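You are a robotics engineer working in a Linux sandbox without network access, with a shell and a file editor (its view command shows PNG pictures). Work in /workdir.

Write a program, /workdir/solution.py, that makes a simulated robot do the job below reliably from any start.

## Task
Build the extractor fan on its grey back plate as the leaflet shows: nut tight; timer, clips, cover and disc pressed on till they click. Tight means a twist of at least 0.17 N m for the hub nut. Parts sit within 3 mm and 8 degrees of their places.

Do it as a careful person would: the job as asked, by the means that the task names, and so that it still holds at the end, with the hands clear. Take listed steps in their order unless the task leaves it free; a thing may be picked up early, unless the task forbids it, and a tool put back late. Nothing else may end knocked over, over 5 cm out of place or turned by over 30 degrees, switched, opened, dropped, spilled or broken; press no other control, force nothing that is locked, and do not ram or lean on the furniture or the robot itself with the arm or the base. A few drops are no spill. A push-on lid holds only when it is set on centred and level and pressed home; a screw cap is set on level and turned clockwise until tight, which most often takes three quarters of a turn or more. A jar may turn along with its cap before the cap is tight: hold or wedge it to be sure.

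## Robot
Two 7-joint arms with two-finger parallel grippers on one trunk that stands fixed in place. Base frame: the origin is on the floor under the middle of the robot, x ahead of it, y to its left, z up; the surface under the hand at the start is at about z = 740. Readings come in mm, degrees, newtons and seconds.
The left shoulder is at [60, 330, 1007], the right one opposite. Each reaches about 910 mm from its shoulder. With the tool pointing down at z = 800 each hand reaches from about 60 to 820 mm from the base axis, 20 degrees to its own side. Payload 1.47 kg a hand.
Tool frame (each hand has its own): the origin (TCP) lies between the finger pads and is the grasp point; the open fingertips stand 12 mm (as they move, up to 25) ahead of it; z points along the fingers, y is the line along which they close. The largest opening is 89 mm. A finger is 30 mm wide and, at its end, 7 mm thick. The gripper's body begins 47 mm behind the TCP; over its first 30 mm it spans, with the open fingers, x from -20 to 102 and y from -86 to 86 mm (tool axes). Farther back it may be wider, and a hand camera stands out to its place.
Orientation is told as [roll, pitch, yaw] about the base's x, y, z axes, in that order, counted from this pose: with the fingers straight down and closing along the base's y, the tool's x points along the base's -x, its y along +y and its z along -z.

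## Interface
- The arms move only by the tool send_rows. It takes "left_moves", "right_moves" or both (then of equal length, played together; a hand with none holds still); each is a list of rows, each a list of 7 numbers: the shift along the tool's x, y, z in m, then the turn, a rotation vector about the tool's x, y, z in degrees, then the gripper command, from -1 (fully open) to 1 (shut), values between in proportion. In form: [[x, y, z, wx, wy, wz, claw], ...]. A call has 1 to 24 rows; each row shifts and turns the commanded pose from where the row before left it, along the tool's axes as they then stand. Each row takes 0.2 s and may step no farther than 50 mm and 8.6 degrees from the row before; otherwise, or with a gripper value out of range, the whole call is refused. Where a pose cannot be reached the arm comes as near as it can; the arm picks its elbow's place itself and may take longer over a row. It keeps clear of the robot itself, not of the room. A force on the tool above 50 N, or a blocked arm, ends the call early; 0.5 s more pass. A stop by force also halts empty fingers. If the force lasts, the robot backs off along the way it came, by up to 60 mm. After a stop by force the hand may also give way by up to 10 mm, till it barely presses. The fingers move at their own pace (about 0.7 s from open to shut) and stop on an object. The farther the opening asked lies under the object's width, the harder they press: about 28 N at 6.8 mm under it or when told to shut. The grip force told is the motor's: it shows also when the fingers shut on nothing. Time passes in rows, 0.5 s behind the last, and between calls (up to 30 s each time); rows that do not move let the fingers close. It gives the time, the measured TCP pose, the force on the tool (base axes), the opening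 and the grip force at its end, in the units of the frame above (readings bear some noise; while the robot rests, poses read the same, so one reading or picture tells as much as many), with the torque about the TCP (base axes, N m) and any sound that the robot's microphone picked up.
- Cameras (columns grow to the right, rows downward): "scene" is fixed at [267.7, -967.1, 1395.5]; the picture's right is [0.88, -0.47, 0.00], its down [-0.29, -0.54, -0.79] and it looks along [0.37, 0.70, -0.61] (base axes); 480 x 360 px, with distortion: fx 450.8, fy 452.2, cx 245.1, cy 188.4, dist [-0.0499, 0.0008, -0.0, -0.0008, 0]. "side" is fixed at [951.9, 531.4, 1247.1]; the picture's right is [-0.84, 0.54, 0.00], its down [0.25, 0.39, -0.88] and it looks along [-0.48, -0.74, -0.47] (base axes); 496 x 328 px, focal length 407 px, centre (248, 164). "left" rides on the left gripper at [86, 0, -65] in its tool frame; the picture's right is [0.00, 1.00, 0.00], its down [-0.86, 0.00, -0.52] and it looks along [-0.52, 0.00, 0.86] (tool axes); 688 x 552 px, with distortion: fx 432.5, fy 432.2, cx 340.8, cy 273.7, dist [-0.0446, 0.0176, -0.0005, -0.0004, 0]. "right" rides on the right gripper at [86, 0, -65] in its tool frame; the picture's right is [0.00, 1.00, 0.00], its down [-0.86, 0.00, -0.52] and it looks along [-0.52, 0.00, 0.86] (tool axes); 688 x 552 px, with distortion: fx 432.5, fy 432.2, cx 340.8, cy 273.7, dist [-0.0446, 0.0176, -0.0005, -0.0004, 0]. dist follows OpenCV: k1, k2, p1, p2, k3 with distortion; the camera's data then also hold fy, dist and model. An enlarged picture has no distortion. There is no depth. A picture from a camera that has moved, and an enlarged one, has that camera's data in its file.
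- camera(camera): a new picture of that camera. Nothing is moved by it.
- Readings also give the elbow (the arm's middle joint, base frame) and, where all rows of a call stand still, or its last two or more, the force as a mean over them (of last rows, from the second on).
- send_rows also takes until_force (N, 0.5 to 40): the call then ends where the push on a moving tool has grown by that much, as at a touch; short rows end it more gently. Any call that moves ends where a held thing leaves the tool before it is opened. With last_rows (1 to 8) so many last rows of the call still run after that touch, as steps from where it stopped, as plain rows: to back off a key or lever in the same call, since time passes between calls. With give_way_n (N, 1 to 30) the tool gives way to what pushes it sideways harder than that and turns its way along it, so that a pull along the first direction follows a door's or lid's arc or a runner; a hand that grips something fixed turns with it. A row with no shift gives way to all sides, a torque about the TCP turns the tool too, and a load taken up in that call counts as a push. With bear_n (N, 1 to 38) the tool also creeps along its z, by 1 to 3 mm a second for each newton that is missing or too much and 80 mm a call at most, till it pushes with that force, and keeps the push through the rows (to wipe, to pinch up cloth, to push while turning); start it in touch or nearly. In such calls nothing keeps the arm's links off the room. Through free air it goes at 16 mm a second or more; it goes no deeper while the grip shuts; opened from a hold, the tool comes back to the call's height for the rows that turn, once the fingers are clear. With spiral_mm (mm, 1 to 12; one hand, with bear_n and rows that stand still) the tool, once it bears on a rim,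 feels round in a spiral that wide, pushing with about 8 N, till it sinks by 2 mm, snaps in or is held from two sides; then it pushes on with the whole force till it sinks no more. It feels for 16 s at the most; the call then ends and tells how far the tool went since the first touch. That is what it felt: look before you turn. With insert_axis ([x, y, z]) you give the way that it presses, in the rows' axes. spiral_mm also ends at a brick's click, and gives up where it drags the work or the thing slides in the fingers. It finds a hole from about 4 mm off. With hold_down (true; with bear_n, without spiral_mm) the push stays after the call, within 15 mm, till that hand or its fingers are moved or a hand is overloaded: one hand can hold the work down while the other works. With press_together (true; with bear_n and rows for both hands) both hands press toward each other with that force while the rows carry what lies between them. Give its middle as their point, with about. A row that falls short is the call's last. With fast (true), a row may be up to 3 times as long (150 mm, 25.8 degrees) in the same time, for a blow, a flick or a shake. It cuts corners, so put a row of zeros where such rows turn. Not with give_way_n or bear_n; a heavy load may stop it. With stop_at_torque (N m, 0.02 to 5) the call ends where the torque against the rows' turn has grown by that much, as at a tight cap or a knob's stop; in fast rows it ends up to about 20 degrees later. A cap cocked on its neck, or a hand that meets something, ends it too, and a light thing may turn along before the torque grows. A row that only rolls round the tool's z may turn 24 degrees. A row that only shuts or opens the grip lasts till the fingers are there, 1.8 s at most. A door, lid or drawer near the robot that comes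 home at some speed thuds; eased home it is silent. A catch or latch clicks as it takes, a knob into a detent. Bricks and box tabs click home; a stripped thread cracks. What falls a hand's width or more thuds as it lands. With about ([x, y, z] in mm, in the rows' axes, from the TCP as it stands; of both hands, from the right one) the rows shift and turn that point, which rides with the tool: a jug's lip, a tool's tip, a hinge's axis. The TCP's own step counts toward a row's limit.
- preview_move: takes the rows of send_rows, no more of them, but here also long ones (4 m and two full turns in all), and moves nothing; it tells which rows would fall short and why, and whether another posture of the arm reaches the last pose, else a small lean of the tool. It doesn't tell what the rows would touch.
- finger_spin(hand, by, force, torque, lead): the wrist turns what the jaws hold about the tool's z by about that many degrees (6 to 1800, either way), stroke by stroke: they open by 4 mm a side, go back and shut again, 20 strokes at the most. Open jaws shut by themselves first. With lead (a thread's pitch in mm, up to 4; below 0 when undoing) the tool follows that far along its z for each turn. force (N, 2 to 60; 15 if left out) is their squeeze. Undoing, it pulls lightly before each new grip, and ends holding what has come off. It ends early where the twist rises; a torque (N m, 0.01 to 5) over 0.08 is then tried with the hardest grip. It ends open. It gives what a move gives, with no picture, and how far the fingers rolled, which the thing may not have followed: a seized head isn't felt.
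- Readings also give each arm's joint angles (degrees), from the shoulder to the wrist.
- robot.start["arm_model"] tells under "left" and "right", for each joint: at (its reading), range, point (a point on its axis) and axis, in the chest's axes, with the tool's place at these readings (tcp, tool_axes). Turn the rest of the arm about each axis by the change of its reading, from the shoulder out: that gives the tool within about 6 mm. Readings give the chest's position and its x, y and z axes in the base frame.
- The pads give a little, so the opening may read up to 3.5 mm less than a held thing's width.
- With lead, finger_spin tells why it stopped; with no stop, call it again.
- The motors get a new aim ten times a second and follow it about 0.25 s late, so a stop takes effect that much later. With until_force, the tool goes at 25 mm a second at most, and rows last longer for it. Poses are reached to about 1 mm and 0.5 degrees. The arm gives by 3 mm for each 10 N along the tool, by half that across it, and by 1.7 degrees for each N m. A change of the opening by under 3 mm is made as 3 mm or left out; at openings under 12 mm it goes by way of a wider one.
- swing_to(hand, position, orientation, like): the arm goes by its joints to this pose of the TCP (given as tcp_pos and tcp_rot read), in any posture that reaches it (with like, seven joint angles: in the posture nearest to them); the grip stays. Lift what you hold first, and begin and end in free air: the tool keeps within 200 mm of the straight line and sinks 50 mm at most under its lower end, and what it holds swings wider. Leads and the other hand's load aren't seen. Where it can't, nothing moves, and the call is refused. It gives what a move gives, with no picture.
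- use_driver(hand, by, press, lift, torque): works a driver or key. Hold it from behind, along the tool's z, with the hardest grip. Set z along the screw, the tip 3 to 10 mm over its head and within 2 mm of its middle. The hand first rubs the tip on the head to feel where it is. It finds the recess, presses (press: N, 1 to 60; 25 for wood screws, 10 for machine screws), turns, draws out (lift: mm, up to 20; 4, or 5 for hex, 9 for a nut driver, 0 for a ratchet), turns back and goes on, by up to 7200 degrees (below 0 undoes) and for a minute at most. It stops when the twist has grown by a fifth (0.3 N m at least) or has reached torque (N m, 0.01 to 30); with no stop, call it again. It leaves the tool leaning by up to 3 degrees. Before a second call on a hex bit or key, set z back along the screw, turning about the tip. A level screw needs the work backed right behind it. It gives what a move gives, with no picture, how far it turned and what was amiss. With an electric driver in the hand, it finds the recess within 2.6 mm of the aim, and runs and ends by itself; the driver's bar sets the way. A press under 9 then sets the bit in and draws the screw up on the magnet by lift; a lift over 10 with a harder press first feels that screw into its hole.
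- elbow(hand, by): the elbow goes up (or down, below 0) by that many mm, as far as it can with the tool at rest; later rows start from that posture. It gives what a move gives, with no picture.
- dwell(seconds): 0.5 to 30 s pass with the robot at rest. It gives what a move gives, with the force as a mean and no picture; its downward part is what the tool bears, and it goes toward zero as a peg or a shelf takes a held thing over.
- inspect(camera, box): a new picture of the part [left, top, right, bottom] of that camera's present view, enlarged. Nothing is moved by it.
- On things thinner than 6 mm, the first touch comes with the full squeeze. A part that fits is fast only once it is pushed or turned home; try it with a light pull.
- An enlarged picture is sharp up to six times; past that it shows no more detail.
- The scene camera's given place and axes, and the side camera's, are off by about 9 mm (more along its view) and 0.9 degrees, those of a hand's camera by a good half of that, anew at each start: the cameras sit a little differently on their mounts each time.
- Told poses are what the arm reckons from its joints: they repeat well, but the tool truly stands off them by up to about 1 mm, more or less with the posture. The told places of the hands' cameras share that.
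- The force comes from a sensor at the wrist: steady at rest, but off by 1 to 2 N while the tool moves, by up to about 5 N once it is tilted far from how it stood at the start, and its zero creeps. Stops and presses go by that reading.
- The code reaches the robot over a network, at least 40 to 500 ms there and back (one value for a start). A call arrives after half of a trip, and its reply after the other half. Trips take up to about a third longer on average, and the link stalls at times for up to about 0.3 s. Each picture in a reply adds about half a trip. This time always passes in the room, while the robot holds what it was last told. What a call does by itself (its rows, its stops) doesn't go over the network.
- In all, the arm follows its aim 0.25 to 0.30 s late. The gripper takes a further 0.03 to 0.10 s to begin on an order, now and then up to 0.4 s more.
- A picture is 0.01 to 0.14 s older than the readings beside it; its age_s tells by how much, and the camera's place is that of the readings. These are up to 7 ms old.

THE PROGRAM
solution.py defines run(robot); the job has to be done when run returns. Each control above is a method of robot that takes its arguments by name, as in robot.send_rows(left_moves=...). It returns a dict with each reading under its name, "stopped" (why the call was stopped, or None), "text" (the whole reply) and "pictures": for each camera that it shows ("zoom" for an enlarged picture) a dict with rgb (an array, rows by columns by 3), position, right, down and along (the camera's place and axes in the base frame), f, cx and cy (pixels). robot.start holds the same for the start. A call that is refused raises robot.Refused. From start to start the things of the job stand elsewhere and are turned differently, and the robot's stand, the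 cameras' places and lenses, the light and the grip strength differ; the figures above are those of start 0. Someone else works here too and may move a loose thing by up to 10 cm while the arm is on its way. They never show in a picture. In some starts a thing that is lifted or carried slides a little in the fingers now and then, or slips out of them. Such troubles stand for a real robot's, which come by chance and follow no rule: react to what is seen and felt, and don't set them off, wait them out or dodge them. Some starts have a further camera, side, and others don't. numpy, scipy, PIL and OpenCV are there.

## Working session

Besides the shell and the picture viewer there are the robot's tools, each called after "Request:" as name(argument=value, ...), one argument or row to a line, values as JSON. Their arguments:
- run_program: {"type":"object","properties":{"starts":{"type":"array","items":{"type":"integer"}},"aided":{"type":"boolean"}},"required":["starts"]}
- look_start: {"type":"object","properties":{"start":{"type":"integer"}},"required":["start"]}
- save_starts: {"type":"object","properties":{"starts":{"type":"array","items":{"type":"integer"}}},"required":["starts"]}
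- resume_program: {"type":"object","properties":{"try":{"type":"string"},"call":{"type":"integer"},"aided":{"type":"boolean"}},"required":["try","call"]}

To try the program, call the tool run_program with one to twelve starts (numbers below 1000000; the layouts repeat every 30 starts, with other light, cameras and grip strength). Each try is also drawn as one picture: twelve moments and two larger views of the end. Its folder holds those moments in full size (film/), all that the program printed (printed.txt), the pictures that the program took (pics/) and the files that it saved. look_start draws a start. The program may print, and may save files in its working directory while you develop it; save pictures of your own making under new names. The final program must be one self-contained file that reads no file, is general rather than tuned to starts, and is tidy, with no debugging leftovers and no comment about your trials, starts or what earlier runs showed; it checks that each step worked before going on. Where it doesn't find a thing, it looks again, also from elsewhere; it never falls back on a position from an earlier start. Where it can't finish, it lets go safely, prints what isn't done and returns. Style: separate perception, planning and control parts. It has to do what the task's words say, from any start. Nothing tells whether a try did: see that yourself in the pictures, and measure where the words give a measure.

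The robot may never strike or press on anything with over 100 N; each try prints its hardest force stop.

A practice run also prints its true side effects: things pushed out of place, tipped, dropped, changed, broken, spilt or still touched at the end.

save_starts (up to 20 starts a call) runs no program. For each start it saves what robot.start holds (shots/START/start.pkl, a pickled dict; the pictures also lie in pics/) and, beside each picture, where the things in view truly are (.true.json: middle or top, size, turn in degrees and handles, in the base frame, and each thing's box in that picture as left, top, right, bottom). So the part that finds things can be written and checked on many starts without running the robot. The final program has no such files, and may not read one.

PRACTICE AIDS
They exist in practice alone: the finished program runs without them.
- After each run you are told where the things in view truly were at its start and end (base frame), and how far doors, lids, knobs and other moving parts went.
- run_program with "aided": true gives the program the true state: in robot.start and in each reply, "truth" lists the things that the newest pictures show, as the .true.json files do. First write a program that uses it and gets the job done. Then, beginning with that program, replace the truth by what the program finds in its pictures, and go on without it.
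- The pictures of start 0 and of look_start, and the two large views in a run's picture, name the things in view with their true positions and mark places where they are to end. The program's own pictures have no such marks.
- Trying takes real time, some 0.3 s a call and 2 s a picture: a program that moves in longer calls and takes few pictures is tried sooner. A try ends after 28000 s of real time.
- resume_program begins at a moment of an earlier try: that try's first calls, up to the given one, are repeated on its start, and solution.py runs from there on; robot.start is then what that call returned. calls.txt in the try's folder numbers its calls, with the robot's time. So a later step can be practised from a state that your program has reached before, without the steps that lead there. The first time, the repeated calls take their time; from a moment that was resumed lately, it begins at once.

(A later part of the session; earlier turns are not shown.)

```bash
cd /workdir && cat src/6_job.py && cat src/9_dev.py
```

```text
# ======================================================================================
# The job
# ======================================================================================

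SURVEY_SPOTS = {'left': ((580, 0), (290, 0), (290, 300), (580, 300)),
                'right': ((580, -230), (290, -230), (290, -540), (580, -540))}
REST_SPOTS = {'left': (300, 400, 1060), 'right': (300, -440, 1060)}
STROKE = 120             # the wrist turns the nut this far to either side of the middle of its range
ATTEMPTS = 6


class Job:
    def __init__(self, robot):
        self.arms = {side: Arm(robot, side) for side in SHOULDERS}
        self.things = []       # all that stands on the table or is in a hand
        self.work = None       # the plate, with what has been fitted on it
        self.done = []
        self.table = self.builder = None

    def others(self, *things):
        return [other for other in self.things if other not in things]

    # ---- moving about ----

    def travel(self, arm, target):
        for other in self.arms.values():
            if other is not arm:
                self.rest(other)
        self.go_over(arm, target)

    def go_over(self, arm, target):
        points = hand_points(round(max(arm.gap, arm.opening)))
        if arm.load:
            points = np.vstack([points, carry(arm.grip, arm.load.kind.shape.soles)])
        stopped = arm.follow(plan_route(arm.side, arm.tool, target, points, self.others(arm.load)))
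        if stopped or norm(arm.tool[:3, 3] - target[:3, 3]) > 12:
            raise Trouble(f'the {arm.side} hand did not get there: {stopped}')

    def rest(self, arm):
        target = tool_pose(REST_SPOTS[arm.side], (0, 0, 180))
        if norm(arm.tool[:3, 3] - target[:3, 3]) > 30:
            self.go_over(arm, target)

    # ---- looking ----

    def survey(self):
        views = []
        self.arms['right'].swing(REST_SPOTS['right'], 0, 180)
        for side, arm in self.arms.items():
            arm.swing((*SURVEY_SPOTS[side][0], 1085), 31, 180)
            calibrated = False
            for spot in SURVEY_SPOTS[side]:
                self.travel(arm, tool_pose((*spot, 1085), (0, 31, 180)))
                calibrated = calibrated or arm.calibrate()
                views.append(arm.look())
        self.table = Table(views)
        self.things = find_things(views, {kind: kind.count for kind in KINDS}, Table.REGION, [])
        for t in self.things: log('found', t.kind.name, six(t.place), t.score)  # DEV
        keep('survey', views, self.things, [])  # DEV
        self.work = next(thing for thing in self.things if thing.kind is PLATE)
        self.builder = self.arms[min(SHOULDERS, key=lambda side: norm(self.work.place[:3, 3] - SHOULDERS[side]))]

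    def look_down(self, spot, height=1085):
        """A view from straight above a spot, by the hand on its side."""
        arm = self.arms['left' if spot[1] > -60 and spot[1] > self.work.place[1, 3] + 150 else self.builder.side]
        offset = np.array(spot) - SHOULDERS[arm.side][:2]
        bearing = azimuth(arm.side, np.array(spot))
        position = SHOULDERS[arm.side][:2] + np.clip(norm(offset) - 40, 260, 560) * heading(bearing)
        arm.set_gap(OPEN_GAP)
        self.travel(arm, tool_pose((*position, height), (0, 31, bearing + 180)))
        return arm.look()

    def search(self, kind, spot):
        """Looks for a thing that has gone from a spot: first from above it, then from all round."""
        views = []
        for offset in ((0, 0), (0, 150), (0, -150), (-150, 0), (150, 0)):
            views.append(self.look_down(spot + offset, 1010))
            region = spot + np.array([[-1], [1]]) * (160 if len(views) == 1 else 300)
            found = find_things(views, {kind: 1}, region, self.things)
            keep('search', views[-1:], found, self.things)  # DEV
            if found:
                self.things += found
                return found[0]
        raise Trouble(f'the {kind.name} is nowhere to be seen')

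    def relocate(self, thing, views):
        """Updates a thing's place from new views. Gives how far it has moved."""
        others = self.others(thing)
        seen = refit(thing, views, others, 7)
        log('refit', thing.kind.name, six(inv(thing.place) @ seen.place), seen.score)  # DEV
        keep('refit', views, [seen], others)  # DEV
        if seen.score < 0.4:
            found = find_things(views[:1], {thing.kind: 1}, thing.place[:2, 3] + [[-130], [130]], others)
            if not found:
                raise Missing(thing)
            seen = refit(found[0], views[:1], others, 1)
            log('moved', thing.kind.name, six(seen.place), seen.score)  # DEV
        moved = apart(thing.place, seen.place) + abs(yaw_of(inv(thing.place) @ seen.place))
        thing.place = seen.place
        return moved

    # ---- taking and leaving ----

    def pick(self, thing, grasp):
        arm = self.arms[grasp.side]
        arm.set_gap(grasp.width + SPARE_GAP)
        self.travel(arm, raised(thing.place @ grasp.grip, LOOK_HEIGHT))
        view = arm.look()
        views = [view, arm.close_up(view, carry(thing.place, thing.kind.shape.points))]
        if self.relocate(thing, views) > 8:
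            raise Trouble(f'the {thing.kind.name} has been moved')
        target = thing.place @ grasp.grip
        arm.settle(raised(target, thing.kind.face.top - HOLDS[thing.kind].tips + 18), 1.0)
        arm.go(target, 5, until_force=8)
        log('at grasp', six(inv(target) @ arm.tool))  # DEV
        if norm(arm.tool[:3, 3] - target[:3, 3]) > 2.5:
            arm.go(raised(target, LOOK_HEIGHT))
            raise Trouble(f'the fingers met something on the way to the {thing.kind.name}')
        arm.move_fingers(HOLDS[thing.kind].opening)
        if not arm.holding or abs(arm.gap - grasp.width + 1.5) > 3.5:
            arm.move_fingers(grasp.width + SPARE_GAP)
            arm.go(raised(target, LOOK_HEIGHT))
            raise Trouble(f'the fingers missed the {thing.kind.name}')
        arm.load, arm.grip, arm.width = thing, inv(arm.tool) @ thing.place, grasp.width
        arm.grip[1, 3] = 0
        arm.go(raised(arm.tool, 25), 10)

    def release(self, arm):
        arm.load = None
        arm.move_fingers(arm.width + RELEASE_GAP)
        arm.go(raised(arm.tool, LOOK_HEIGHT), 15)

    def put_down(self, arm, place):
        thing = arm.load
        self.travel(arm, raised(place, 20) @ inv(arm.grip))
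        arm.go(raised(place, -4) @ inv(arm.grip), 4, until_force=4)
        self.release(arm)
        thing.place = upright(*thing.place[:2, 3], TABLE_Z, yaw_of(thing.place))

    def take(self, step):
        """Picks up a part for a step, by way of a handier spot if need be. Gives the grasp."""
        loose = [thing for thing in self.things if thing.kind is step.kind]
        thing = (min(loose, key=lambda thing: apart(thing.place, self.work.place)) if loose
                 else self.search(step.kind, self.work.place[:2, 3]))
        for _ in range(3):
            grasp = plan_grasp(self.builder.side, thing, self.work.place @ step.seat, self.things)
            if grasp:
                if step.kind is COVER:
                    self.measure_plate(step, grasp)
                log('grasp', thing.kind.name, grasp.cost, six(inv(grasp.grip)), grasp.turn)  # DEV
                self.pick(thing, grasp)
                return grasp
            fetch, spot = plan_fetch(thing, self.builder.side, self.things, self.table)
            if not fetch:
                break
            log('fetch', fetch.side, six(thing.place @ fetch.grip), lean_of(fetch.grip), six(spot))  # DEV
            self.pick(thing, fetch)
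            self.put_down(self.arms[fetch.side], spot @ upright(0, 0, 0, fetch.turn))
        raise Trouble(f'no hand can take the {thing.kind.name}')

    # ---- fitting ----

    def guided(self, step, views):
        """The plate's pose as the step's own base shows it."""
        self.relocate(self.work, views)
        place, support = fit_edges(base_of(step), self.work.place, views, (0.8, 0.8, 0.3, 0, 0, 0.4), (0.9, 0.6, 0.4),
                                   self.others(self.work))
        log('guide', six(inv(self.work.place) @ place), support)  # DEV
        return place if support > 0.35 else self.work.place

    def measure_plate(self, step, grasp):
        """The cover will hide the plate, so the plate is looked at beforehand, from about the same posture."""
        tool = self.work.place @ step.seat @ upright(0, 0, 0, grasp.turn) @ grasp.grip
        self.builder.set_gap(OPEN_GAP)
        self.travel(self.builder, tool @ pose((30, 0, -55)))
        view = self.builder.look()
        self.work.place = self.guided(step, [view])

    def line_up(self, arm, step, turn):
        """Brings the held part over its seat and looks at both. Gives the seat."""
        thing, offset = arm.load, step.seat @ upright(0, 0, 0, turn)
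        self.travel(arm, raised(self.work.place @ offset, step.entry + 17) @ inv(arm.grip))
        view = arm.look()
        soles = carry(thing.place, thing.kind.shape.soles)
        views = [view, arm.close_up(view, np.vstack([soles, soles + (0, 0, thing.kind.face.top), soles - (0, 0, 25)]))]
        held = refit_held(thing, views, (0, 0, HOLDS[thing.kind].tips + 4))
        log('held', thing.kind.name, six(inv(arm.tool) @ held.place @ inv(arm.grip)), held.score)  # DEV
        keep('held', views, [held], [])  # DEV
        if held.score < 0.35:
            raise Trouble(f'the {thing.kind.name} sits askew in the fingers')
        arm.grip, thing.place = inv(arm.tool) @ held.place, held.place
        return (self.work.place if step.kind is COVER else self.guided(step, views)) @ offset

    def lower(self, arm, step, seat):
        """Lowers the held part till it bears on something. Gives whether it went in."""
        thing = arm.load
        deep = step.rest + min(2.5, 0.55 * (step.entry - step.rest))
        guided = thing.kind.shape.soles if thing.kind.period else [(0, 0, 0)]
        arm.settle(raised(seat, step.entry + 3) @ inv(arm.grip), 0.55, carry(arm.grip, guided))
        log('over seat', six(inv(seat) @ thing.place))  # DEV
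        for force in (5, 12):
            arm.go(raised(seat, step.rest - 4) @ inv(arm.grip), 3, until_force=force)
            log('down', six(inv(seat) @ thing.place))  # DEV
            height = thing.place[2, 3] - seat[2, 3]
            if not deep < height < step.entry - 1.5:
                break
        return height < deep

    def screw_down(self, arm, step):
        """Runs the nut down its thread, stroke by stroke, and tightens it. Gives whether it is tight."""
        level, turned, full = arm.aim[2, 3], 0.0, step.rest / PITCH * 360
        arm.load, twists = None, []
        for stroke in range(18):
            before = arm.roll
            if twists and twists[-1] > TIGHT / 2:
                seated = True
            else:
                arm.go(raised(arm.aim, -1.5), straining=True)
                seated = arm.turn(STROKE - before, 24 if turned < full - 500 else 8, stop_at_torque=0.08)
                turned += arm.roll - before
            log('stroke', stroke, turned)  # DEV
            if seated and arm.roll < STROKE - 30:
                twists.append(arm.twist_home())
                log('twists', twists)  # DEV
                if len(twists) > 1 and (max(twists) > 1.3 * TIGHT or len(twists) > 3 and max(twists) > TIGHT):
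                    return True
            arm.move_fingers(arm.width + RELEASE_GAP)
            arm.turn((0 if twists and twists[-1] > TIGHT / 2 else -STROKE) - arm.roll)
            arm.go(raised(arm.aim, level + 0.5 - min(turned, full) / 360 * PITCH - arm.aim[2, 3]))
            arm.move_fingers(0)
        return False

    def fit(self, step, grasp):
        arm, thing = self.builder, self.builder.load
        for _ in range(3):
            seat = self.line_up(arm, step, grasp.turn)
            save_state(self, 'over' + step.kind.name)  # DEV
            arm.clicked = False
            if self.lower(arm, step, seat):
                break
        else:
            raise Trouble(f'the {thing.kind.name} does not go into its place')
        if step.fixing == 'click' and not arm.press(step.rest):
            raise Trouble(f'the {thing.kind.name} does not click')
        log('fixed', six(inv(seat) @ thing.place))  # DEV
        if step.fixing == 'screw' and not self.screw_down(arm, step):
            raise Trouble(f'the {thing.kind.name} does not get tight')
        self.release(arm)
        self.things.remove(thing)
        self.done.append(step)
        self.work.kind = assembly(self.done)
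        self.relocate(self.work, [arm.look()])

    # ---- the whole ----

    def recover(self, trouble):
        """Gets the hands empty and the things' places known again."""
        for arm in self.arms.values():
            thing = arm.load
            if thing and arm.holding:
                spot = nearest_spot(arm.side, thing, arm.grip, self.things, self.table)
                self.put_down(arm, spot)
            elif thing:
                self.release(arm)
                trouble = Missing(thing)
        if isinstance(trouble, Missing):
            thing = trouble.thing
            self.things.remove(thing)
            try:
                thing.place = self.search(thing.kind, thing.place[:2, 3]).place
                self.things.pop()
            finally:
                self.things.append(thing)

    def build(self):
        if not load_state(self):  # DEV
            self.survey()
        if 'experiment' in globals(): return experiment(self)  # DEV
        attempts = 0
        while len(self.done) < len(STEPS):
            step = STEPS[len(self.done)]
            log('=====', step.kind.name)  # DEV
            save_state(self, len(self.done))  # DEV
            try:
                self.fit(step, self.take(step))
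                attempts = 0
            except Trouble as trouble:
                log('TROUBLE', trouble)  # DEV
                attempts += 1
                if attempts == ATTEMPTS:
                    raise
                self.recover(trouble)


def run(robot):
    robot = Counted(robot)  # DEV
    job = Job(robot)
    try:
        job.build()
    except Trouble as trouble:
        print(f'Stopped: {trouble}.')
    for step in STEPS[len(job.done):]:
        print(f'Not done: the {step.kind.name}.')
    for arm in job.arms.values():
        job.rest(arm)




# DEV-BEGIN
import pickle, re
np.set_printoptions(suppress=True, precision=2, linewidth=200)
_n = [0]
def six(T): return np.r_[T[:3, 3], turn_of(T)]
def log(*a):
    with open('log.txt', 'a') as f: print(*[round(float(x), 2) if isinstance(x, (float, np.floating)) else x for x in a], file=f)
def trace(arm, r):
    s = arm.side
    extra = [l for l in r['text'].split('\n') if l and not re.match(r'(time|left_|right_|chest|(left|right) joints allow)', l)]
    log('   .', r['time'], s[0], np.array(r[s + '_tcp_pos']), np.array(r[s + '_tcp_rot']), 'F', np.array(r[s + '_force']), 'T', r[s + '_wrist_torque'][2], 'g', r[s + '_finger_gap'], r[s + '_grip_force'], 'j', np.array(r[s + '_joint angles'])[[2, 4, 6]].round(), *extra)
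def keep(name, views, things, others):
    _n[0] += 1
    ims = []
    for v in views:
        im = v.rgb[..., ::-1].copy()
        for t in things:
            for u in v.edges(t.kind.shape, t.place, others)[1]: cv2.circle(im, (int(u[0] * 16), int(u[1] * 16)), 18, (0, 255, 0), -1, cv2.LINE_AA, 4)
        ims.append(cv2.copyMakeBorder(im, 0, 600 - im.shape[0], 0, 0, 0)[:560])
    cv2.imwrite(f'k{_n[0]:03d}_{name}_{things[0].kind.name.split()[-1] if things else ""}.jpg', np.hstack(ims) if len(ims) != 8 else np.vstack([np.hstack(ims[:4]), np.hstack(ims[4:])]))
    pickle.dump(([(cv2.imencode('.jpg', v.rgb, [1, 97, cv2.IMWRITE_JPEG_SAMPLING_FACTOR, cv2.IMWRITE_JPEG_SAMPLING_FACTOR_444])[1], v.focal, v.centre, v.tool, v.gap, v.camera) for v in views], [(t.kind.name, t.place) for t in things], [(t.kind.name, t.place) for t in others]), open(f'k{_n[0]:03d}.pkl', 'wb'))
    log('keep', _n[0], name)
class Counted:
    def __init__(self, robot): self._r = robot; self.n = 0
    def __getattr__(self, k):
        v = getattr(self._r, k)
        if k in ('start', 'Refused'): return v
        def f(*a, **kw):
            r = v(*a, **kw); self.n += 1; return r
        return f
def save_state(job, tag):
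    ix = {id(t): i for i, t in enumerate(job.things)}; n = job.builder.robot.n
    d = dict(n=n, things=[(t.kind.name, t.place) for t in job.things], room=np.minimum(job.table.room, 250).astype(np.uint8), builder=job.builder.side, done=len(job.done),
             arms={s: (a.mount, a.opening, a.aim, ix.get(id(a.load)), a.grip, a.width) for s, a in job.arms.items()})
    pickle.dump(d, open(f's_{tag}.pkl' if not isinstance(tag, int) else f's_{tag}_{n}.pkl', 'wb')); log('state', tag, n)
def load_state(job):
    import base64, zlib
    if 'RESUME' not in globals(): return False
    d = pickle.loads(zlib.decompress(base64.b64decode(RESUME))); K = {k.name: k for k in KINDS}
    job.things = [Thing(K[n], p) for n, p in d['things']]; job.table = Table.__new__(Table); job.table.room = d['room'].astype(float); job.builder = job.arms[d['builder']]
    job.builder.robot.n = d['n']
    for s, (m, c, aim, l, g, *w) in d['arms'].items():
        a = job.arms[s]; a.mount, a.opening, a.aim, a.load, a.grip, a.width = m, c if w else 44.6 - 44.3 * c, aim, None if l is None else job.things[l], g, w[0] if w else 0
    if 'fitted' in d:
        job.things = [t for i, t in enumerate(job.things) if i not in [f[1] for f in d['fitted']]]; d['done'] = len(d['fitted'])
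    job.done = STEPS[:d['done']]; job.work = [t for t in job.things if t.kind is PLATE][0]; job.work.kind = assembly(job.done)
    return True
# DEV-END
```

```bash
cd /workdir && cat src/4_plan.py && cat src/1_geometry.py && cat src/2_shapes.py
```

```text
# ======================================================================================
# Planning
# ======================================================================================

SHOULDERS = {'left': np.array([60.0, 330, 1007]), 'right': np.array([60.0, -330, 1007])}
WRIST_REACH = 636        # from the shoulder, with a little to spare
MOST_ROLL = 150          # of the last joint, from the middle of its range
YAW_STEP = 15
LOOK_HEIGHT = 55         # of the hand over a grasp, to look at the thing
SPARE_GAP = 12           # the fingers open this much wider than a thing to take it
RELEASE_GAP = 8          # and this much wider to let it go


@dataclass(eq=False)
class Hold:
    """How a kind is gripped: its width along y and along x, and the fingertips' height over its foot."""
    widths: tuple
    tips: float
    opening: float = 0.0    # that is asked of the fingers; a rubber part is only nipped


HOLDS = {CAPACITOR: Hold((22,), 19), TIMER: Hold((44, 32), 11.5), SHUTTER: Hold((46,), 11), MOUNT: Hold((16,), 2.5, 11),
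         MOTOR: Hold((48,), 9), CLIP: Hold((15,), 2.5), IMPELLER: Hold((30,), 17.5), NUT: Hold((24.4,), 4),
         COVER: Hold((44,), 89), DISC: Hold((56,), 3.5)}


@dataclass(eq=False)
class Step:
    """One part's place on the plate, the base that takes it, and how it is fixed."""
    kind: Kind
    base: Kind
    seat: np.ndarray
    entry: float           # at this height over its seat it meets its pin or rim
    rest: float = 0.0      # and down to this height it slides freely
    fixing: str = 'set'


STEPS = ([Step(CAPACITOR, PLATE, upright(*CUP, 4), 14),
          Step(TIMER, PLATE, upright(*FRAME, 4.5), 7.5, 4.7, 'click'),
          Step(SHUTTER, PLATE, upright(*SEAT, 4), 7)]
         + [Step(MOUNT, PLATE, upright(*pin, 4), 26) for pin in PINS]
         + [Step(MOTOR, PLATE, upright(0, 0, 15), 15)]
         + [Step(CLIP, PLATE, upright(*pin, 19), 11, 1.8, 'click') for pin in PINS]
         + [Step(IMPELLER, MOTOR, upright(0, 0, 43), 38),
            Step(NUT, MOTOR, upright(0, 0, 70), 11, 7, 'screw'),
            Step(COVER, PLATE, upright(0, 0, 4), 9, 1.6, 'click'),
            Step(DISC, COVER, upright(0, 0, 92), 14, 1.2, 'click')])
PITCH = 1.25             # of the nut's thread
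TIGHT = 0.17             # N m


def assembly(steps):
    """The kind that the plate makes with the parts of these steps on it."""
    shape = Shape().add(PLATE.shape, np.eye(4))
    for step in steps:
        shape.add(step.kind.shape, step.seat)
    covered = any(step.kind is COVER for step in steps)
    return replace(PLATE, shape=shape, face=face(COVER.face.half, COVER.face.top + 4) if covered else PLATE.face)


def base_of(step):
    """The edges of a step's base, among the solids of all that is fitted before it."""
    shape = Shape().add(PLATE.shape, np.eye(4), step.base is PLATE)
    for earlier in STEPS[:STEPS.index(step)]:
        shape.add(earlier.kind.shape, earlier.seat, earlier.kind is step.base)
    return shape


@dataclass
class Grasp:
    """A hand on a thing, and how the thing is to be turned on its seat."""
    side: str
    grip: np.ndarray       # the tool in the thing's frame
    width: float
    turn: float = 0.0
    cost: float = 0.0


def azimuth(side, position):
    return np.degrees(np.arctan2(*(position[:2] - SHOULDERS[side][:2])[::-1]))


def roll_of(side, tool):
    """About where the last joint stands; 0 with the camera on the far side of the hand."""
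    return wrap(azimuth(side, tool[:3, 3]) - yaw_of(tool))


def stretch(side, tool):
    """How far the wrist is from the shoulder."""
    flange = tool[:3, 3] - 247 * tool[:3, 2] - SHOULDERS[side]
    outward = flange - (flange @ tool[:3, 2]) * tool[:3, 2]
    return norm(flange - 76 * outward / norm(outward))


def reaches(side, tool):
    return (abs(roll_of(side, tool)) <= MOST_ROLL and tool[0, 3] > 150
            and all(110 < stretch(side, raised(tool, height)) < WRIST_REACH for height in (0, LOOK_HEIGHT + 20)))


def crowding(tool, gap, things):
    """How closely a hand here is beset by the things; infinite if it would touch one."""
    points = carry(tool, hand_points(round(gap)))
    near = [thing for thing in things if apart(thing.place, tool) < 170 + 1.5 * thing.kind.size]
    room = np.array([99.0] + [c for t in near for c in t.kind.shape.clearances(carry(inv(t.place), points))])
    return np.inf if room.min() < 0.5 else (4 * np.maximum(1 - room / 9, 0) ** 3 + np.exp(-room / 25) / 20).sum()


def grip_pose(kind, width, yaw, offset=0.0, tilt=0.0):
    """The tool in a thing's frame, with its x axis at this yaw and the thing this far along the pads."""
    lowest = HOLDS[kind].tips + 13 * np.sin(np.radians(tilt))
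    return (upright(0, 0, 0, yaw) @ pose((-offset, 0, lowest)) @ pose(turn=(0, -tilt, 0))
            @ pose(turn=(180, 0, 0)) @ pose((0, 0, -tip_ahead(width))))


def grip_options(kind):
    """The yaws at which a kind can be gripped, with its width there."""
    widths = HOLDS[kind].widths
    if len(widths) == 1:
        return [(yaw, widths[0]) for yaw in range(0, 360, YAW_STEP)]
    return [(yaw, widths[yaw // 90 % 2]) for yaw in range(0, 360, 90)]


def plan_grasp(side, thing, seat, things, tilt=0):
    """The best way for a hand to take a thing and to set it on a seat; None if there is none."""
    kind, others = thing.kind, [other for other in things if other is not thing]

    def cost_at(place, grip, gap):
        tool = place @ grip
        if not reaches(side, tool) or tilt and abs(roll_of(side, tool)) > 50:
            return np.inf
        return crowding(tool, gap, others) + (roll_of(side, tool) / 150) ** 2 / 2

    best = None
    for offset in (-9 * np.sin(np.radians(tilt)) * 2,) if tilt else (0, -5, 5):
        options = [(yaw, width, grip_pose(kind, width, yaw, offset, tilt)) for yaw, width in grip_options(kind)]
        taking = [cost_at(thing.place, grip, width + SPARE_GAP) for _, width, grip in options]
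        setting = [cost_at(seat, grip, width + RELEASE_GAP) for _, width, grip in options]
        for (i, (yaw, width, grip)), (j, (seat_yaw, _, _)) in itertools.product(enumerate(options), repeat=2):
            cost = taking[i] + setting[j] + (0 if tilt else abs(offset) / 10)
            if (seat_yaw - yaw) % (kind.period or YAW_STEP) == 0 and cost < (best.cost if best else np.inf):
                best = Grasp(side, grip, width, seat_yaw - yaw, cost)
    return best


def handy_spots(side, thing, things, table):
    """Free spots for a thing that this hand reaches well, the nearest first."""
    spots = table.free_spots(thing.kind, [other for other in things if other is not thing])
    spots = [spot for spot in spots if 300 < norm(spot - SHOULDERS[side][:2]) < 600]
    return sorted(spots, key=lambda spot: norm(spot - thing.place[:2, 3]))


def nearest_spot(side, thing, grip, things, table):
    """Where a hand can put down what it holds, as it holds it."""
    others = [other for other in things if other is not thing]
    for spot, turn in itertools.product(handy_spots(side, thing, things, table), (0, 45, -45, 90, -90)):
        place = upright(*spot, TABLE_Z, yaw_of(thing.place) + turn)
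        if reaches(side, place @ inv(grip)) and crowding(place @ inv(grip), 60, others) < 1:
            return place
    return None


def plan_fetch(thing, builder, things, table):
    """A grasp, by either hand, and a free spot on the table from where the builder can take the thing."""
    spots = handy_spots(builder, thing, things, table)
    for tilt, side in itertools.product((0, 12, 22, 32, 42), sorted(SHOULDERS, key=lambda s: s != builder)):
        for spot in [s for s in spots if 300 < norm(s - SHOULDERS[side][:2]) < 660][:3]:
            swing = azimuth(side, spot) - azimuth(side, thing.place[:2, 3])
            place = upright(*spot, TABLE_Z, yaw_of(thing.place) + swing)
            grasp = plan_grasp(side, thing, place, things, tilt)
            if grasp:
                return grasp, place
    return None, None


def straight(start, end, step, turn_step=6.0):
    """Poses along the straight way from one pose to another."""
    turn = turn_of(inv(start) @ end)
    count = int(max(norm(end[:3, 3] - start[:3, 3]) / step, norm(turn) / turn_step)) + 1
    return [pose((end[:3, 3] - start[:3, 3]) * k / count) @ start @ pose(turn=turn * k / count)
            for k in range(1, count + 1)]


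def plan_route(side, start, end, points, things):
    """Poses that take a hand (points: its outside and its load) over the things, no higher than need be."""
    rolls = roll_of(side, start), roll_of(side, end)
    tilts = [upright(0, 0, 0, -yaw_of(tool))[:3, :3] @ tool[:3, :3] for tool in (start, end)]
    bend = Rotation.from_matrix(tilts[0].T @ tilts[1]).as_rotvec(degrees=True)

    def between(share):
        position = start[:3, 3] + share * (end[:3, 3] - start[:3, 3])
        tool = upright(*position, azimuth(side, position) - rolls[0] - share * (rolls[1] - rolls[0]))
        tool[:3, :3] = tool[:3, :3] @ tilts[0]
        return tool @ pose(turn=share * bend)

    swing = abs(rolls[1] - rolls[0]) + abs(azimuth(side, end[:3, 3]) - azimuth(side, start[:3, 3])) + norm(bend)
    shares = np.linspace(0, 1, int(max(norm(end[:3, 3] - start[:3, 3]) / 32, swing / 7)) + 2)
    tools = [between(share) for share in shares]
    level = -np.inf
    for tool in tools + [between(share) for share in (shares[1:] + shares[:-1]) / 2]:
        outside = carry(tool, points)
        rise = max([TABLE_Z + 20 - outside[:, 2].min()]
                   + [t.kind.shape.rise_needed(carry(inv(t.place), outside), 16) for t in things
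                      if apart(t.place, tool) < 190 + 1.5 * t.kind.size])
        if rise > 0:
            level = max(level, tool[2, 3] + rise)
    lifts = [max(0.0, level - tool[2, 3]) for tool in (start, end)]
    corners = [start] + [raised(tool, np.interp(share, (0, 1), lifts)) for tool, share in zip(tools, shares)] + [end]
    route = straight(corners[0], corners[1], 30) + corners[1:2] * int(lifts[0] > 1)
    for first, second in zip(corners[1:-2], corners[2:-1]):
        route += straight(first, second, 45, 8.4)
    return route + corners[-2:-1] * int(lifts[1] > 1) + straight(corners[-2], end, 25)


"""Builds the extractor fan on its back plate, as the leaflet shows.

The file has five parts: geometry, the shapes of the things, perception, planning, control.
The job itself comes last. Lengths are in mm, angles in degrees, and a pose is a 4 x 4 matrix.
"""
import itertools
import re
from dataclasses import dataclass, replace
from functools import cached_property, lru_cache

import cv2
import numpy as np
from numpy.linalg import inv, norm
from scipy.spatial.transform import Rotation

# ======================================================================================
# Geometry
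# ======================================================================================

TABLE_Z = 740.0
FINGERS_DOWN = np.diag([-1.0, 1.0, -1.0])


def pose(position=(0, 0, 0), turn=(0, 0, 0)):
    """The pose with this position and rotation vector."""
    matrix = np.eye(4)
    matrix[:3, :3] = Rotation.from_rotvec(turn, degrees=True).as_matrix()
    matrix[:3, 3] = position
    return matrix


def upright(x, y, z, yaw=0.0):
    return pose((x, y, z), (0, 0, yaw))


def tool_pose(position, roll_pitch_yaw):
    """The pose of a tool, from the figures that the robot tells."""
    matrix = pose(position)
    matrix[:3, :3] = Rotation.from_euler('xyz', roll_pitch_yaw, degrees=True).as_matrix() @ FINGERS_DOWN
    return matrix


def raised(matrix, height):
    return pose((0, 0, height)) @ matrix


def turn_of(matrix):
    return Rotation.from_matrix(matrix[:3, :3]).as_rotvec(degrees=True)


def yaw_of(matrix):
    return np.degrees(np.arctan2(matrix[1, 0], matrix[0, 0]))


def lean_of(matrix):
    """The angle between a pose's z axis and the vertical, whichever way it points."""
    return np.degrees(np.arccos(min(1.0, abs(matrix[2, 2]))))


def carry(matrix, points):
    return np.asarray(points, float) @ matrix[:3, :3].T + matrix[:3, 3]


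def wrap(angle, period=360.0):
    return (angle + period / 2) % period - period / 2


def heading(angle):
    return np.array([np.cos(np.radians(angle)), np.sin(np.radians(angle))])


def apart(first, second):
    """The level distance between two poses."""
    return norm(first[:2, 3] - second[:2, 3])


@dataclass
class Solid:
    """An upright box (half: its two half widths) or tube (half: its radius)."""
    at: tuple
    half: tuple
    bottom: float
    top: float
    bore: float = 0.0

    def level_distance(self, points):
        offset = points[..., :2] - self.at
        if len(self.half) == 1:
            return norm(offset, axis=-1) - self.half[0]
        beyond = np.abs(offset) - self.half
        return norm(np.maximum(beyond, 0), axis=-1) + np.minimum(beyond.max(axis=-1), 0)

    def hides(self, points, ways, lengths):
        """Which rays, from points along unit ways for these lengths, pass through the solid."""
        skin = 0.15
        offset = points[:, :2] - self.at

        def slab(start, way, low, high):
            ends = (np.array([[low + skin], [high - skin]]) - start) / np.where(abs(way) < 1e-9, 1e-9, way)
            return ends.min(axis=0), ends.max(axis=0)

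        def circle(radius):
            a = (ways[:, :2] ** 2).sum(axis=1) + 1e-12
            b = (offset * ways[:, :2]).sum(axis=1)
            root = np.sqrt(np.maximum(b * b - a * ((offset ** 2).sum(axis=1) - radius ** 2), 0))
            return (-b - root) / a, (-b + root) / a

        def inside(*spans):
            spans += (slab(points[:, 2], ways[:, 2], self.bottom, self.top), (0 * lengths, lengths))
            return np.maximum(np.min([s[1] for s in spans], axis=0) - np.max([s[0] for s in spans], axis=0), 0)

        if len(self.half) == 2:
            return inside(*(slab(offset[:, k], ways[:, k], -self.half[k], self.half[k]) for k in (0, 1))) > 0.2
        hollow = inside(circle(self.bore + skin)) if self.bore else 0
        return inside(circle(self.half[0] - skin)) - hollow > 0.2


class Shape:
    """The edges that a thing shows in pictures and the solids that it fills, in its own frame."""

    def __init__(self):
        self.points, self.tangents = np.zeros((0, 3)), np.zeros((0, 3))
        self.walls, self.solids = [], []

    def _edge(self, points, tangents):
        self.points = np.vstack([self.points, points])
        self.tangents = np.vstack([self.tangents, tangents])
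        return self

    def ring(self, radius, z, at=(0, 0)):
        count = int(np.clip(4 * radius, 14, 56))
        cos, sin = heading(np.arange(count) * 360 / count)
        return self._edge(np.c_[at[0] + radius * cos, at[1] + radius * sin, 0 * cos + z], np.c_[-sin, cos, 0 * cos])

    def line(self, start, end, count=None):
        way = np.subtract(end, start, dtype=float)
        count = count or int(np.clip(norm(way) / 2.5, 4, 24))
        shares = np.linspace(0.08, 0.92, count)[:, None]
        return self._edge(start + way * shares, way / norm(way) + 0 * shares)

    def rectangle(self, half, z, at=(0, 0)):
        corners = [(at[0] + i * half[0], at[1] + j * half[1], z) for i, j in ((1, 1), (-1, 1), (-1, -1), (1, -1))]
        for k in range(4):
            self.line(corners[k - 1], corners[k])
        return self

    def tube(self, radius, bottom, top, at=(0, 0), bore=0.0, outlined=True):
        self.solids.append(Solid(at, (radius,), bottom, top, bore))
        if outlined:
            self.walls.append(self.solids[-1])
        return self

    def box(self, half, bottom, top, at=(0, 0)):
        self.solids.append(Solid(at, half, bottom, top))
        return self

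    def fence(self, half, thickness, bottom, top, at=(0, 0)):
        """Four thin walls round a rectangle."""
        t = thickness / 2
        for side in (-1, 1):
            self.box((t, half[1]), bottom, top, (at[0] + side * (half[0] - t), at[1]))
            self.box((half[0], t), bottom, top, (at[0], at[1] + side * (half[1] - t)))
        return self

    def add(self, other, place, outlined=True):
        """Takes in another shape that stands upright, and square to this one if it has boxes."""
        def moved(solids):
            return [replace(solid, at=tuple(carry(place, (*solid.at, 0))[:2]), bottom=solid.bottom + place[2, 3],
                            top=solid.top + place[2, 3]) for solid in solids]

        self.solids += moved(other.solids)
        if outlined:
            self.walls += moved(other.walls)
            self._edge(carry(place, other.points), other.tangents @ place[:3, :3].T)
        return self

    def edges_from(self, eye):
        """All edge points and their tangents, with the outlines of round walls as this eye sees them."""
        points, tangents = [self.points], [self.tangents]
        for wall in self.walls:
            offset = eye[:2] - wall.at
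            towards = np.degrees(np.arctan2(offset[1], offset[0]))
            aside = np.degrees(np.arccos(wall.half[0] / max(norm(offset), wall.half[0])))
            count = int(np.clip((wall.top - wall.bottom) / 2, 3, 9))
            heights = wall.bottom + (wall.top - wall.bottom) * np.linspace(0.12, 0.88, count)
            for side in (-1, 1):
                spot = wall.at + wall.half[0] * heading(towards + side * aside)
                points.append(np.c_[np.tile(spot, (count, 1)), heights])
                tangents.append(np.tile([0.0, 0.0, 1.0], (count, 1)))
        return np.vstack(points), np.vstack(tangents)

    def hides(self, points, eye):
        lengths = norm(eye - points, axis=1)
        ways = (eye - points) / lengths[:, None]
        hidden = np.zeros(len(points), bool)
        for solid in self.solids:
            hidden |= solid.hides(points, ways, lengths)
        return hidden

    def clearances(self, points):
        """How far the points stay from each solid, beside or above it."""
        return [np.maximum(solid.level_distance(points), points[..., 2] - solid.top).min() for solid in self.solids]

    def rise_needed(self, points, margin):
        """How far the points have to rise to be this far above every solid that they come this near."""
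        return max(np.max(solid.top + margin - points[:, 2], where=solid.level_distance(points) < margin,
                          initial=-np.inf) for solid in self.solids)

    @cached_property
    def soles(self):
        """Points round the foot of each solid."""
        ways = heading(np.arange(0, 360, 7.5)).T
        rims = [(solid, ways * solid.half[0] if len(solid.half) == 1 else np.clip(1.5 * ways, -1, 1) * solid.half)
                for solid in self.solids]
        return np.vstack([np.c_[rim + solid.at, np.full(len(rim), solid.bottom)] for solid, rim in rims])


# ======================================================================================
# The shapes of the things
# ======================================================================================

OPEN_GAP = 88.8
PIN_ANGLES = (0, 120, 240)
PINS = [tuple(40 * heading(angle)) for angle in PIN_ANGLES]
SEAT, CUP, FRAME = (-62, 0), (68, 50), (70, -45)


def tip_ahead(gap):
    """How far the fingertips stand ahead of the TCP at this opening."""
    return np.interp(gap, (0, 18, 31, 45, 56, 67, OPEN_GAP), (24.7, 25.3, 24.9, 23.6, 22.1, 19.7, 12.2))


def finger_outline():
    """The edges along which a hand's camera sees its own open fingers against the background."""
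    shape = Shape()
    for side in (-1, 1):
        pad, back = side * 44.73, side * 51.74
        shape.line((-10, pad, 11.07), (9, pad, 11.07), 20).line((-15.42, pad, 5), (-15.42, pad, -21), 20)
        shape.line((15.37, back, 7), (15.37, back, -5), 20)
        shape.line((13.6, side * 47.2, 11.75), (13.6, side * 50.7, 11.75), 12)
    return shape


def finger_solids(gap):
    shape, tip = Shape(), tip_ahead(gap)
    for side in (-1, 1):
        shape.box((16, 4.3), tip - 40, tip + 0.5, (0, side * (gap / 2 + 3.6)))
        shape.box((8.5, 4), tip - 40, tip - 7, (0, side * (gap / 2 + 10)))
        shape.box((14, 20), tip - 70, tip - 36, (0, side * (gap / 2 + 19)))
    return shape


@lru_cache(maxsize=None)
def hand_points(gap):
    """Points all over the outside of a hand, in its tool frame."""
    tip, inner = tip_ahead(gap), gap / 2
    halves = [((-15.4, 15.4), (inner, inner + 7.4), (tip - 38, tip), 4.5),
              ((-7.5, 7.5), (inner + 7.4, inner + 13.2), (tip - 38, tip - 8), 6),
              ((-14, 14), (inner, inner + 19), (tip - 54, tip - 38), 10),
              ((-9, 9), (inner + 19, inner + 33), (tip - 60, tip - 46), 14),
              ((-9, 9), (inner + 33, min(inner + 53, 89)), (tip - 75, tip - 55), 10),
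              ((-22, 22), (0, 53), (-80, -45), 11),
              ((-41, 41), (0, 56), (-260, -80), 20),
              ((-59, -32), (0, 20), (-122, -75), 14),
              ((36, 76), (0, 10), (-125, -80), 14),
              ((72, 114), (0, 16), (-100, -59), 11)]
    points = []
    for *sides, spacing in halves:
        box = np.array(list(itertools.product(*(np.linspace(a, b, int(np.ceil((b - a) / spacing)) + 1)
                                                for a, b in sides))))
        points.append(box[((box == box.min(axis=0)) | (box == box.max(axis=0))).any(axis=1)])
    return np.vstack(points + [half * (1, -1, 1) for half in points])


def plate_shape():
    shape = Shape().box((100, 85), 0, 4).fence((96, 81), 2, 4, 12.4).fence((19, 25), 2.5, 4, 12, FRAME)
    shape.rectangle((95.9, 80.9), 12.4).rectangle((94, 79), 12.4).rectangle((93.5, 78.5), 4)
    shape.ring(27, 11.1, SEAT).ring(24.45, 11.1, SEAT).ring(23.45, 10, SEAT).tube(27, 4, 11, SEAT, 24, False)
    shape.ring(15, 17.9, CUP).ring(12.17, 17.9, CUP).ring(11.47, 16.85, CUP).tube(15, 4, 17.8, CUP, 11.9)
    shape.rectangle((4, 16), 4.06, FRAME).rectangle((19, 25), 12, FRAME).rectangle((100, 85), 4)
    for pin in PINS:
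        shape.ring(1.76, 30, pin).tube(2.94, 4, 27.5, pin)
    return shape


def drum(radius, height, shoulder=None, crown=None):
    """An upright cylinder; above the height of a shoulder it narrows to the radius of its crown."""
    shape = Shape().ring(radius, 0).ring(radius, shoulder or height).tube(radius, 0, shoulder or height)
    return shape.ring(crown, height).tube(crown, 0, height, outlined=False) if crown else shape


def shutter_shape():
    shape = Shape().ring(23, 0).ring(23, 20).ring(20, 20).tube(23, 0, 20, bore=20).tube(23, 0, 8, outlined=False)
    return shape.line((-19, 1.1, 12), (19, 1.1, 12)).line((-19, -1.1, 12), (19, -1.1, 12))


def timer_shape():
    shape = Shape().box((16, 22), 0, 23.5).rectangle((16, 22), 23.5).ring(5, 24)
    for x, y in itertools.product((-16, 16), (-22, 22)):
        shape.line((x, y, 2), (x, y, 23.5))
    return shape


def motor_shape():
    shape = drum(24, 28, 26, 22).ring(24, 8.9).ring(24, 16.5).tube(3.9, 28, 65).ring(2.9, 66)
    for angle, ear in zip(PIN_ANGLES, PINS):
        shape.ring(8.5, 2.9, ear).ring(3.6, 2.9, ear).tube(8.5, 0, 2.9, ear, outlined=False)
        shape.tube(6, 0, 2.9, tuple(29 * heading(angle)), outlined=False)
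    return shape


def impeller_shape():
    return Shape().ring(15, 27).ring(4.4, 27).tube(15, 16, 27).tube(50, 0, 16, outlined=False)


def cover_shape():
    shape = Shape().box((100, 85), 0, 86.5).rectangle((100, 85), 87).rectangle((100, 85), 0)
    for x, y in itertools.product((-100, 100), (-85, 85)):
        shape.line((x, y, 0), (x, y, 87))
    for slot, side, lip in itertools.product(range(-7, 8), (-1, 1), (-2.15, 2.15)):
        shape.line((24 * side, 10.57 * slot + lip, 86.5), (70 * side, 10.57 * slot + lip, 86.5), 3)
    for slot, x in itertools.product(range(-7, 8), (-72, 72)):
        shape.line((x, 10.57 * slot - 0.5, 87), (x, 10.57 * slot + 0.5, 87), 1)
    return shape.ring(22, 100.4).ring(20.6, 102).ring(22, 87).tube(22, 87, 100.4).tube(20.6, 87, 102, outlined=False)


def leaflet_shape():
    """A board that leans back from its foot, which lies along the x axis."""
    shape = Shape().line((-210, 0, 2), (210, 0, 2), 48)
    for x in (-210, 210):
        shape.line((x, 0, 2), (x, 87, 162))
    for step in range(1, 14):
        depth = 195 - 144 * (step - 1) / 13
        shape.box((210, depth / 2), 0, 265 * step / 13, (0, 197 - depth / 2))
    return shape


# A colour runs from its matt to its glossy hue, and over a range of brightness. Hues are the logarithms
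# of red and of blue over green, the brightness is that of green; all are counted from the table's wood.
WOOD = ((0.0, 0.0), (0.0, 0.0), (-1.0, 0.4))
GREY = ((-0.26, 0.40), (-0.17, 0.27), (-0.7, 1.0))
BLACK = ((-0.22, 0.38), (-0.06, 0.14), (-2.2, -0.65))
ORANGE = ((0.35, -0.48), (0.15, 0.06), (-0.9, 0.5))
YELLOW = ((-0.04, -0.70), (-0.12, -0.16), (-0.3, 0.7))
BRASS = ((0.11, -0.55), (-0.12, -0.22), (-1.0, 0.9))
BLUE = ((-0.66, 0.86), (-0.36, 0.60), (-1.0, 0.3))
TEAL = ((-1.12, 0.32), (-0.60, 0.30), (-0.9, 0.6))


@dataclass(eq=False)
class Kind:
    """What is known of one kind of thing beforehand."""
    name: str
    shape: Shape
    colour: tuple
    face: Solid              # the coloured face that shows from above
    count: int = 1
    period: float = 0.0      # it looks the same after a turn by this much; 0 for a round thing

    @property
    def size(self):
        return norm(self.face.half)

    @property
    def radius(self):
        return norm(self.shape.soles[:, :2], axis=1).max()

    def yaws(self, step):
        return np.arange(0, self.period, step) if self.period else [0.0]


def face(half, z, bore=0.0):
    return Solid((0, 0), half, z, z, bore)


PLATE = Kind('back plate', plate_shape(), GREY, face((100, 85), 9), period=360)
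COVER = Kind('cover', cover_shape(), GREY, face((100, 85), 87), period=180)
LEAFLET = Kind('leaflet', leaflet_shape(), GREY, Solid((0, 25), (210, 25), 4, 4), period=360)
CAPACITOR = Kind('capacitor', drum(11, 40, 39, 10), YELLOW, face((10.5,), 40))
TIMER = Kind('timer', timer_shape(), BLUE, face((16, 22), 24, 5), period=180)
SHUTTER = Kind('shutter', shutter_shape(), GREY, face((23,), 20), period=180)
MOUNT = Kind('mount', drum(8, 11).ring(3.4, 11), BLACK, face((8,), 11), count=3)
MOTOR = Kind('motor', motor_shape(), GREY, face((23,), 27), period=120)
CLIP = Kind('clip', drum(7.5, 14, 12, 6.8), ORANGE, face((7,), 13), count=3)
IMPELLER = Kind('impeller', impeller_shape(), TEAL, face((15,), 27, 4.4))
NUT = Kind('nut', drum(12.3, 12).ring(4.2, 12), BRASS, face((12,), 12, 4.2))
DISC = Kind('disc', drum(28, 18, 15, 26), GREY, face((27,), 17))
KINDS = (PLATE, COVER, LEAFLET, CAPACITOR, TIMER, SHUTTER, MOUNT, MOTOR, CLIP, IMPELLER, NUT, DISC)


@dataclass(eq=False)
class Thing:
    kind: Kind
    place: np.ndarray
    score: float = 1.0
```

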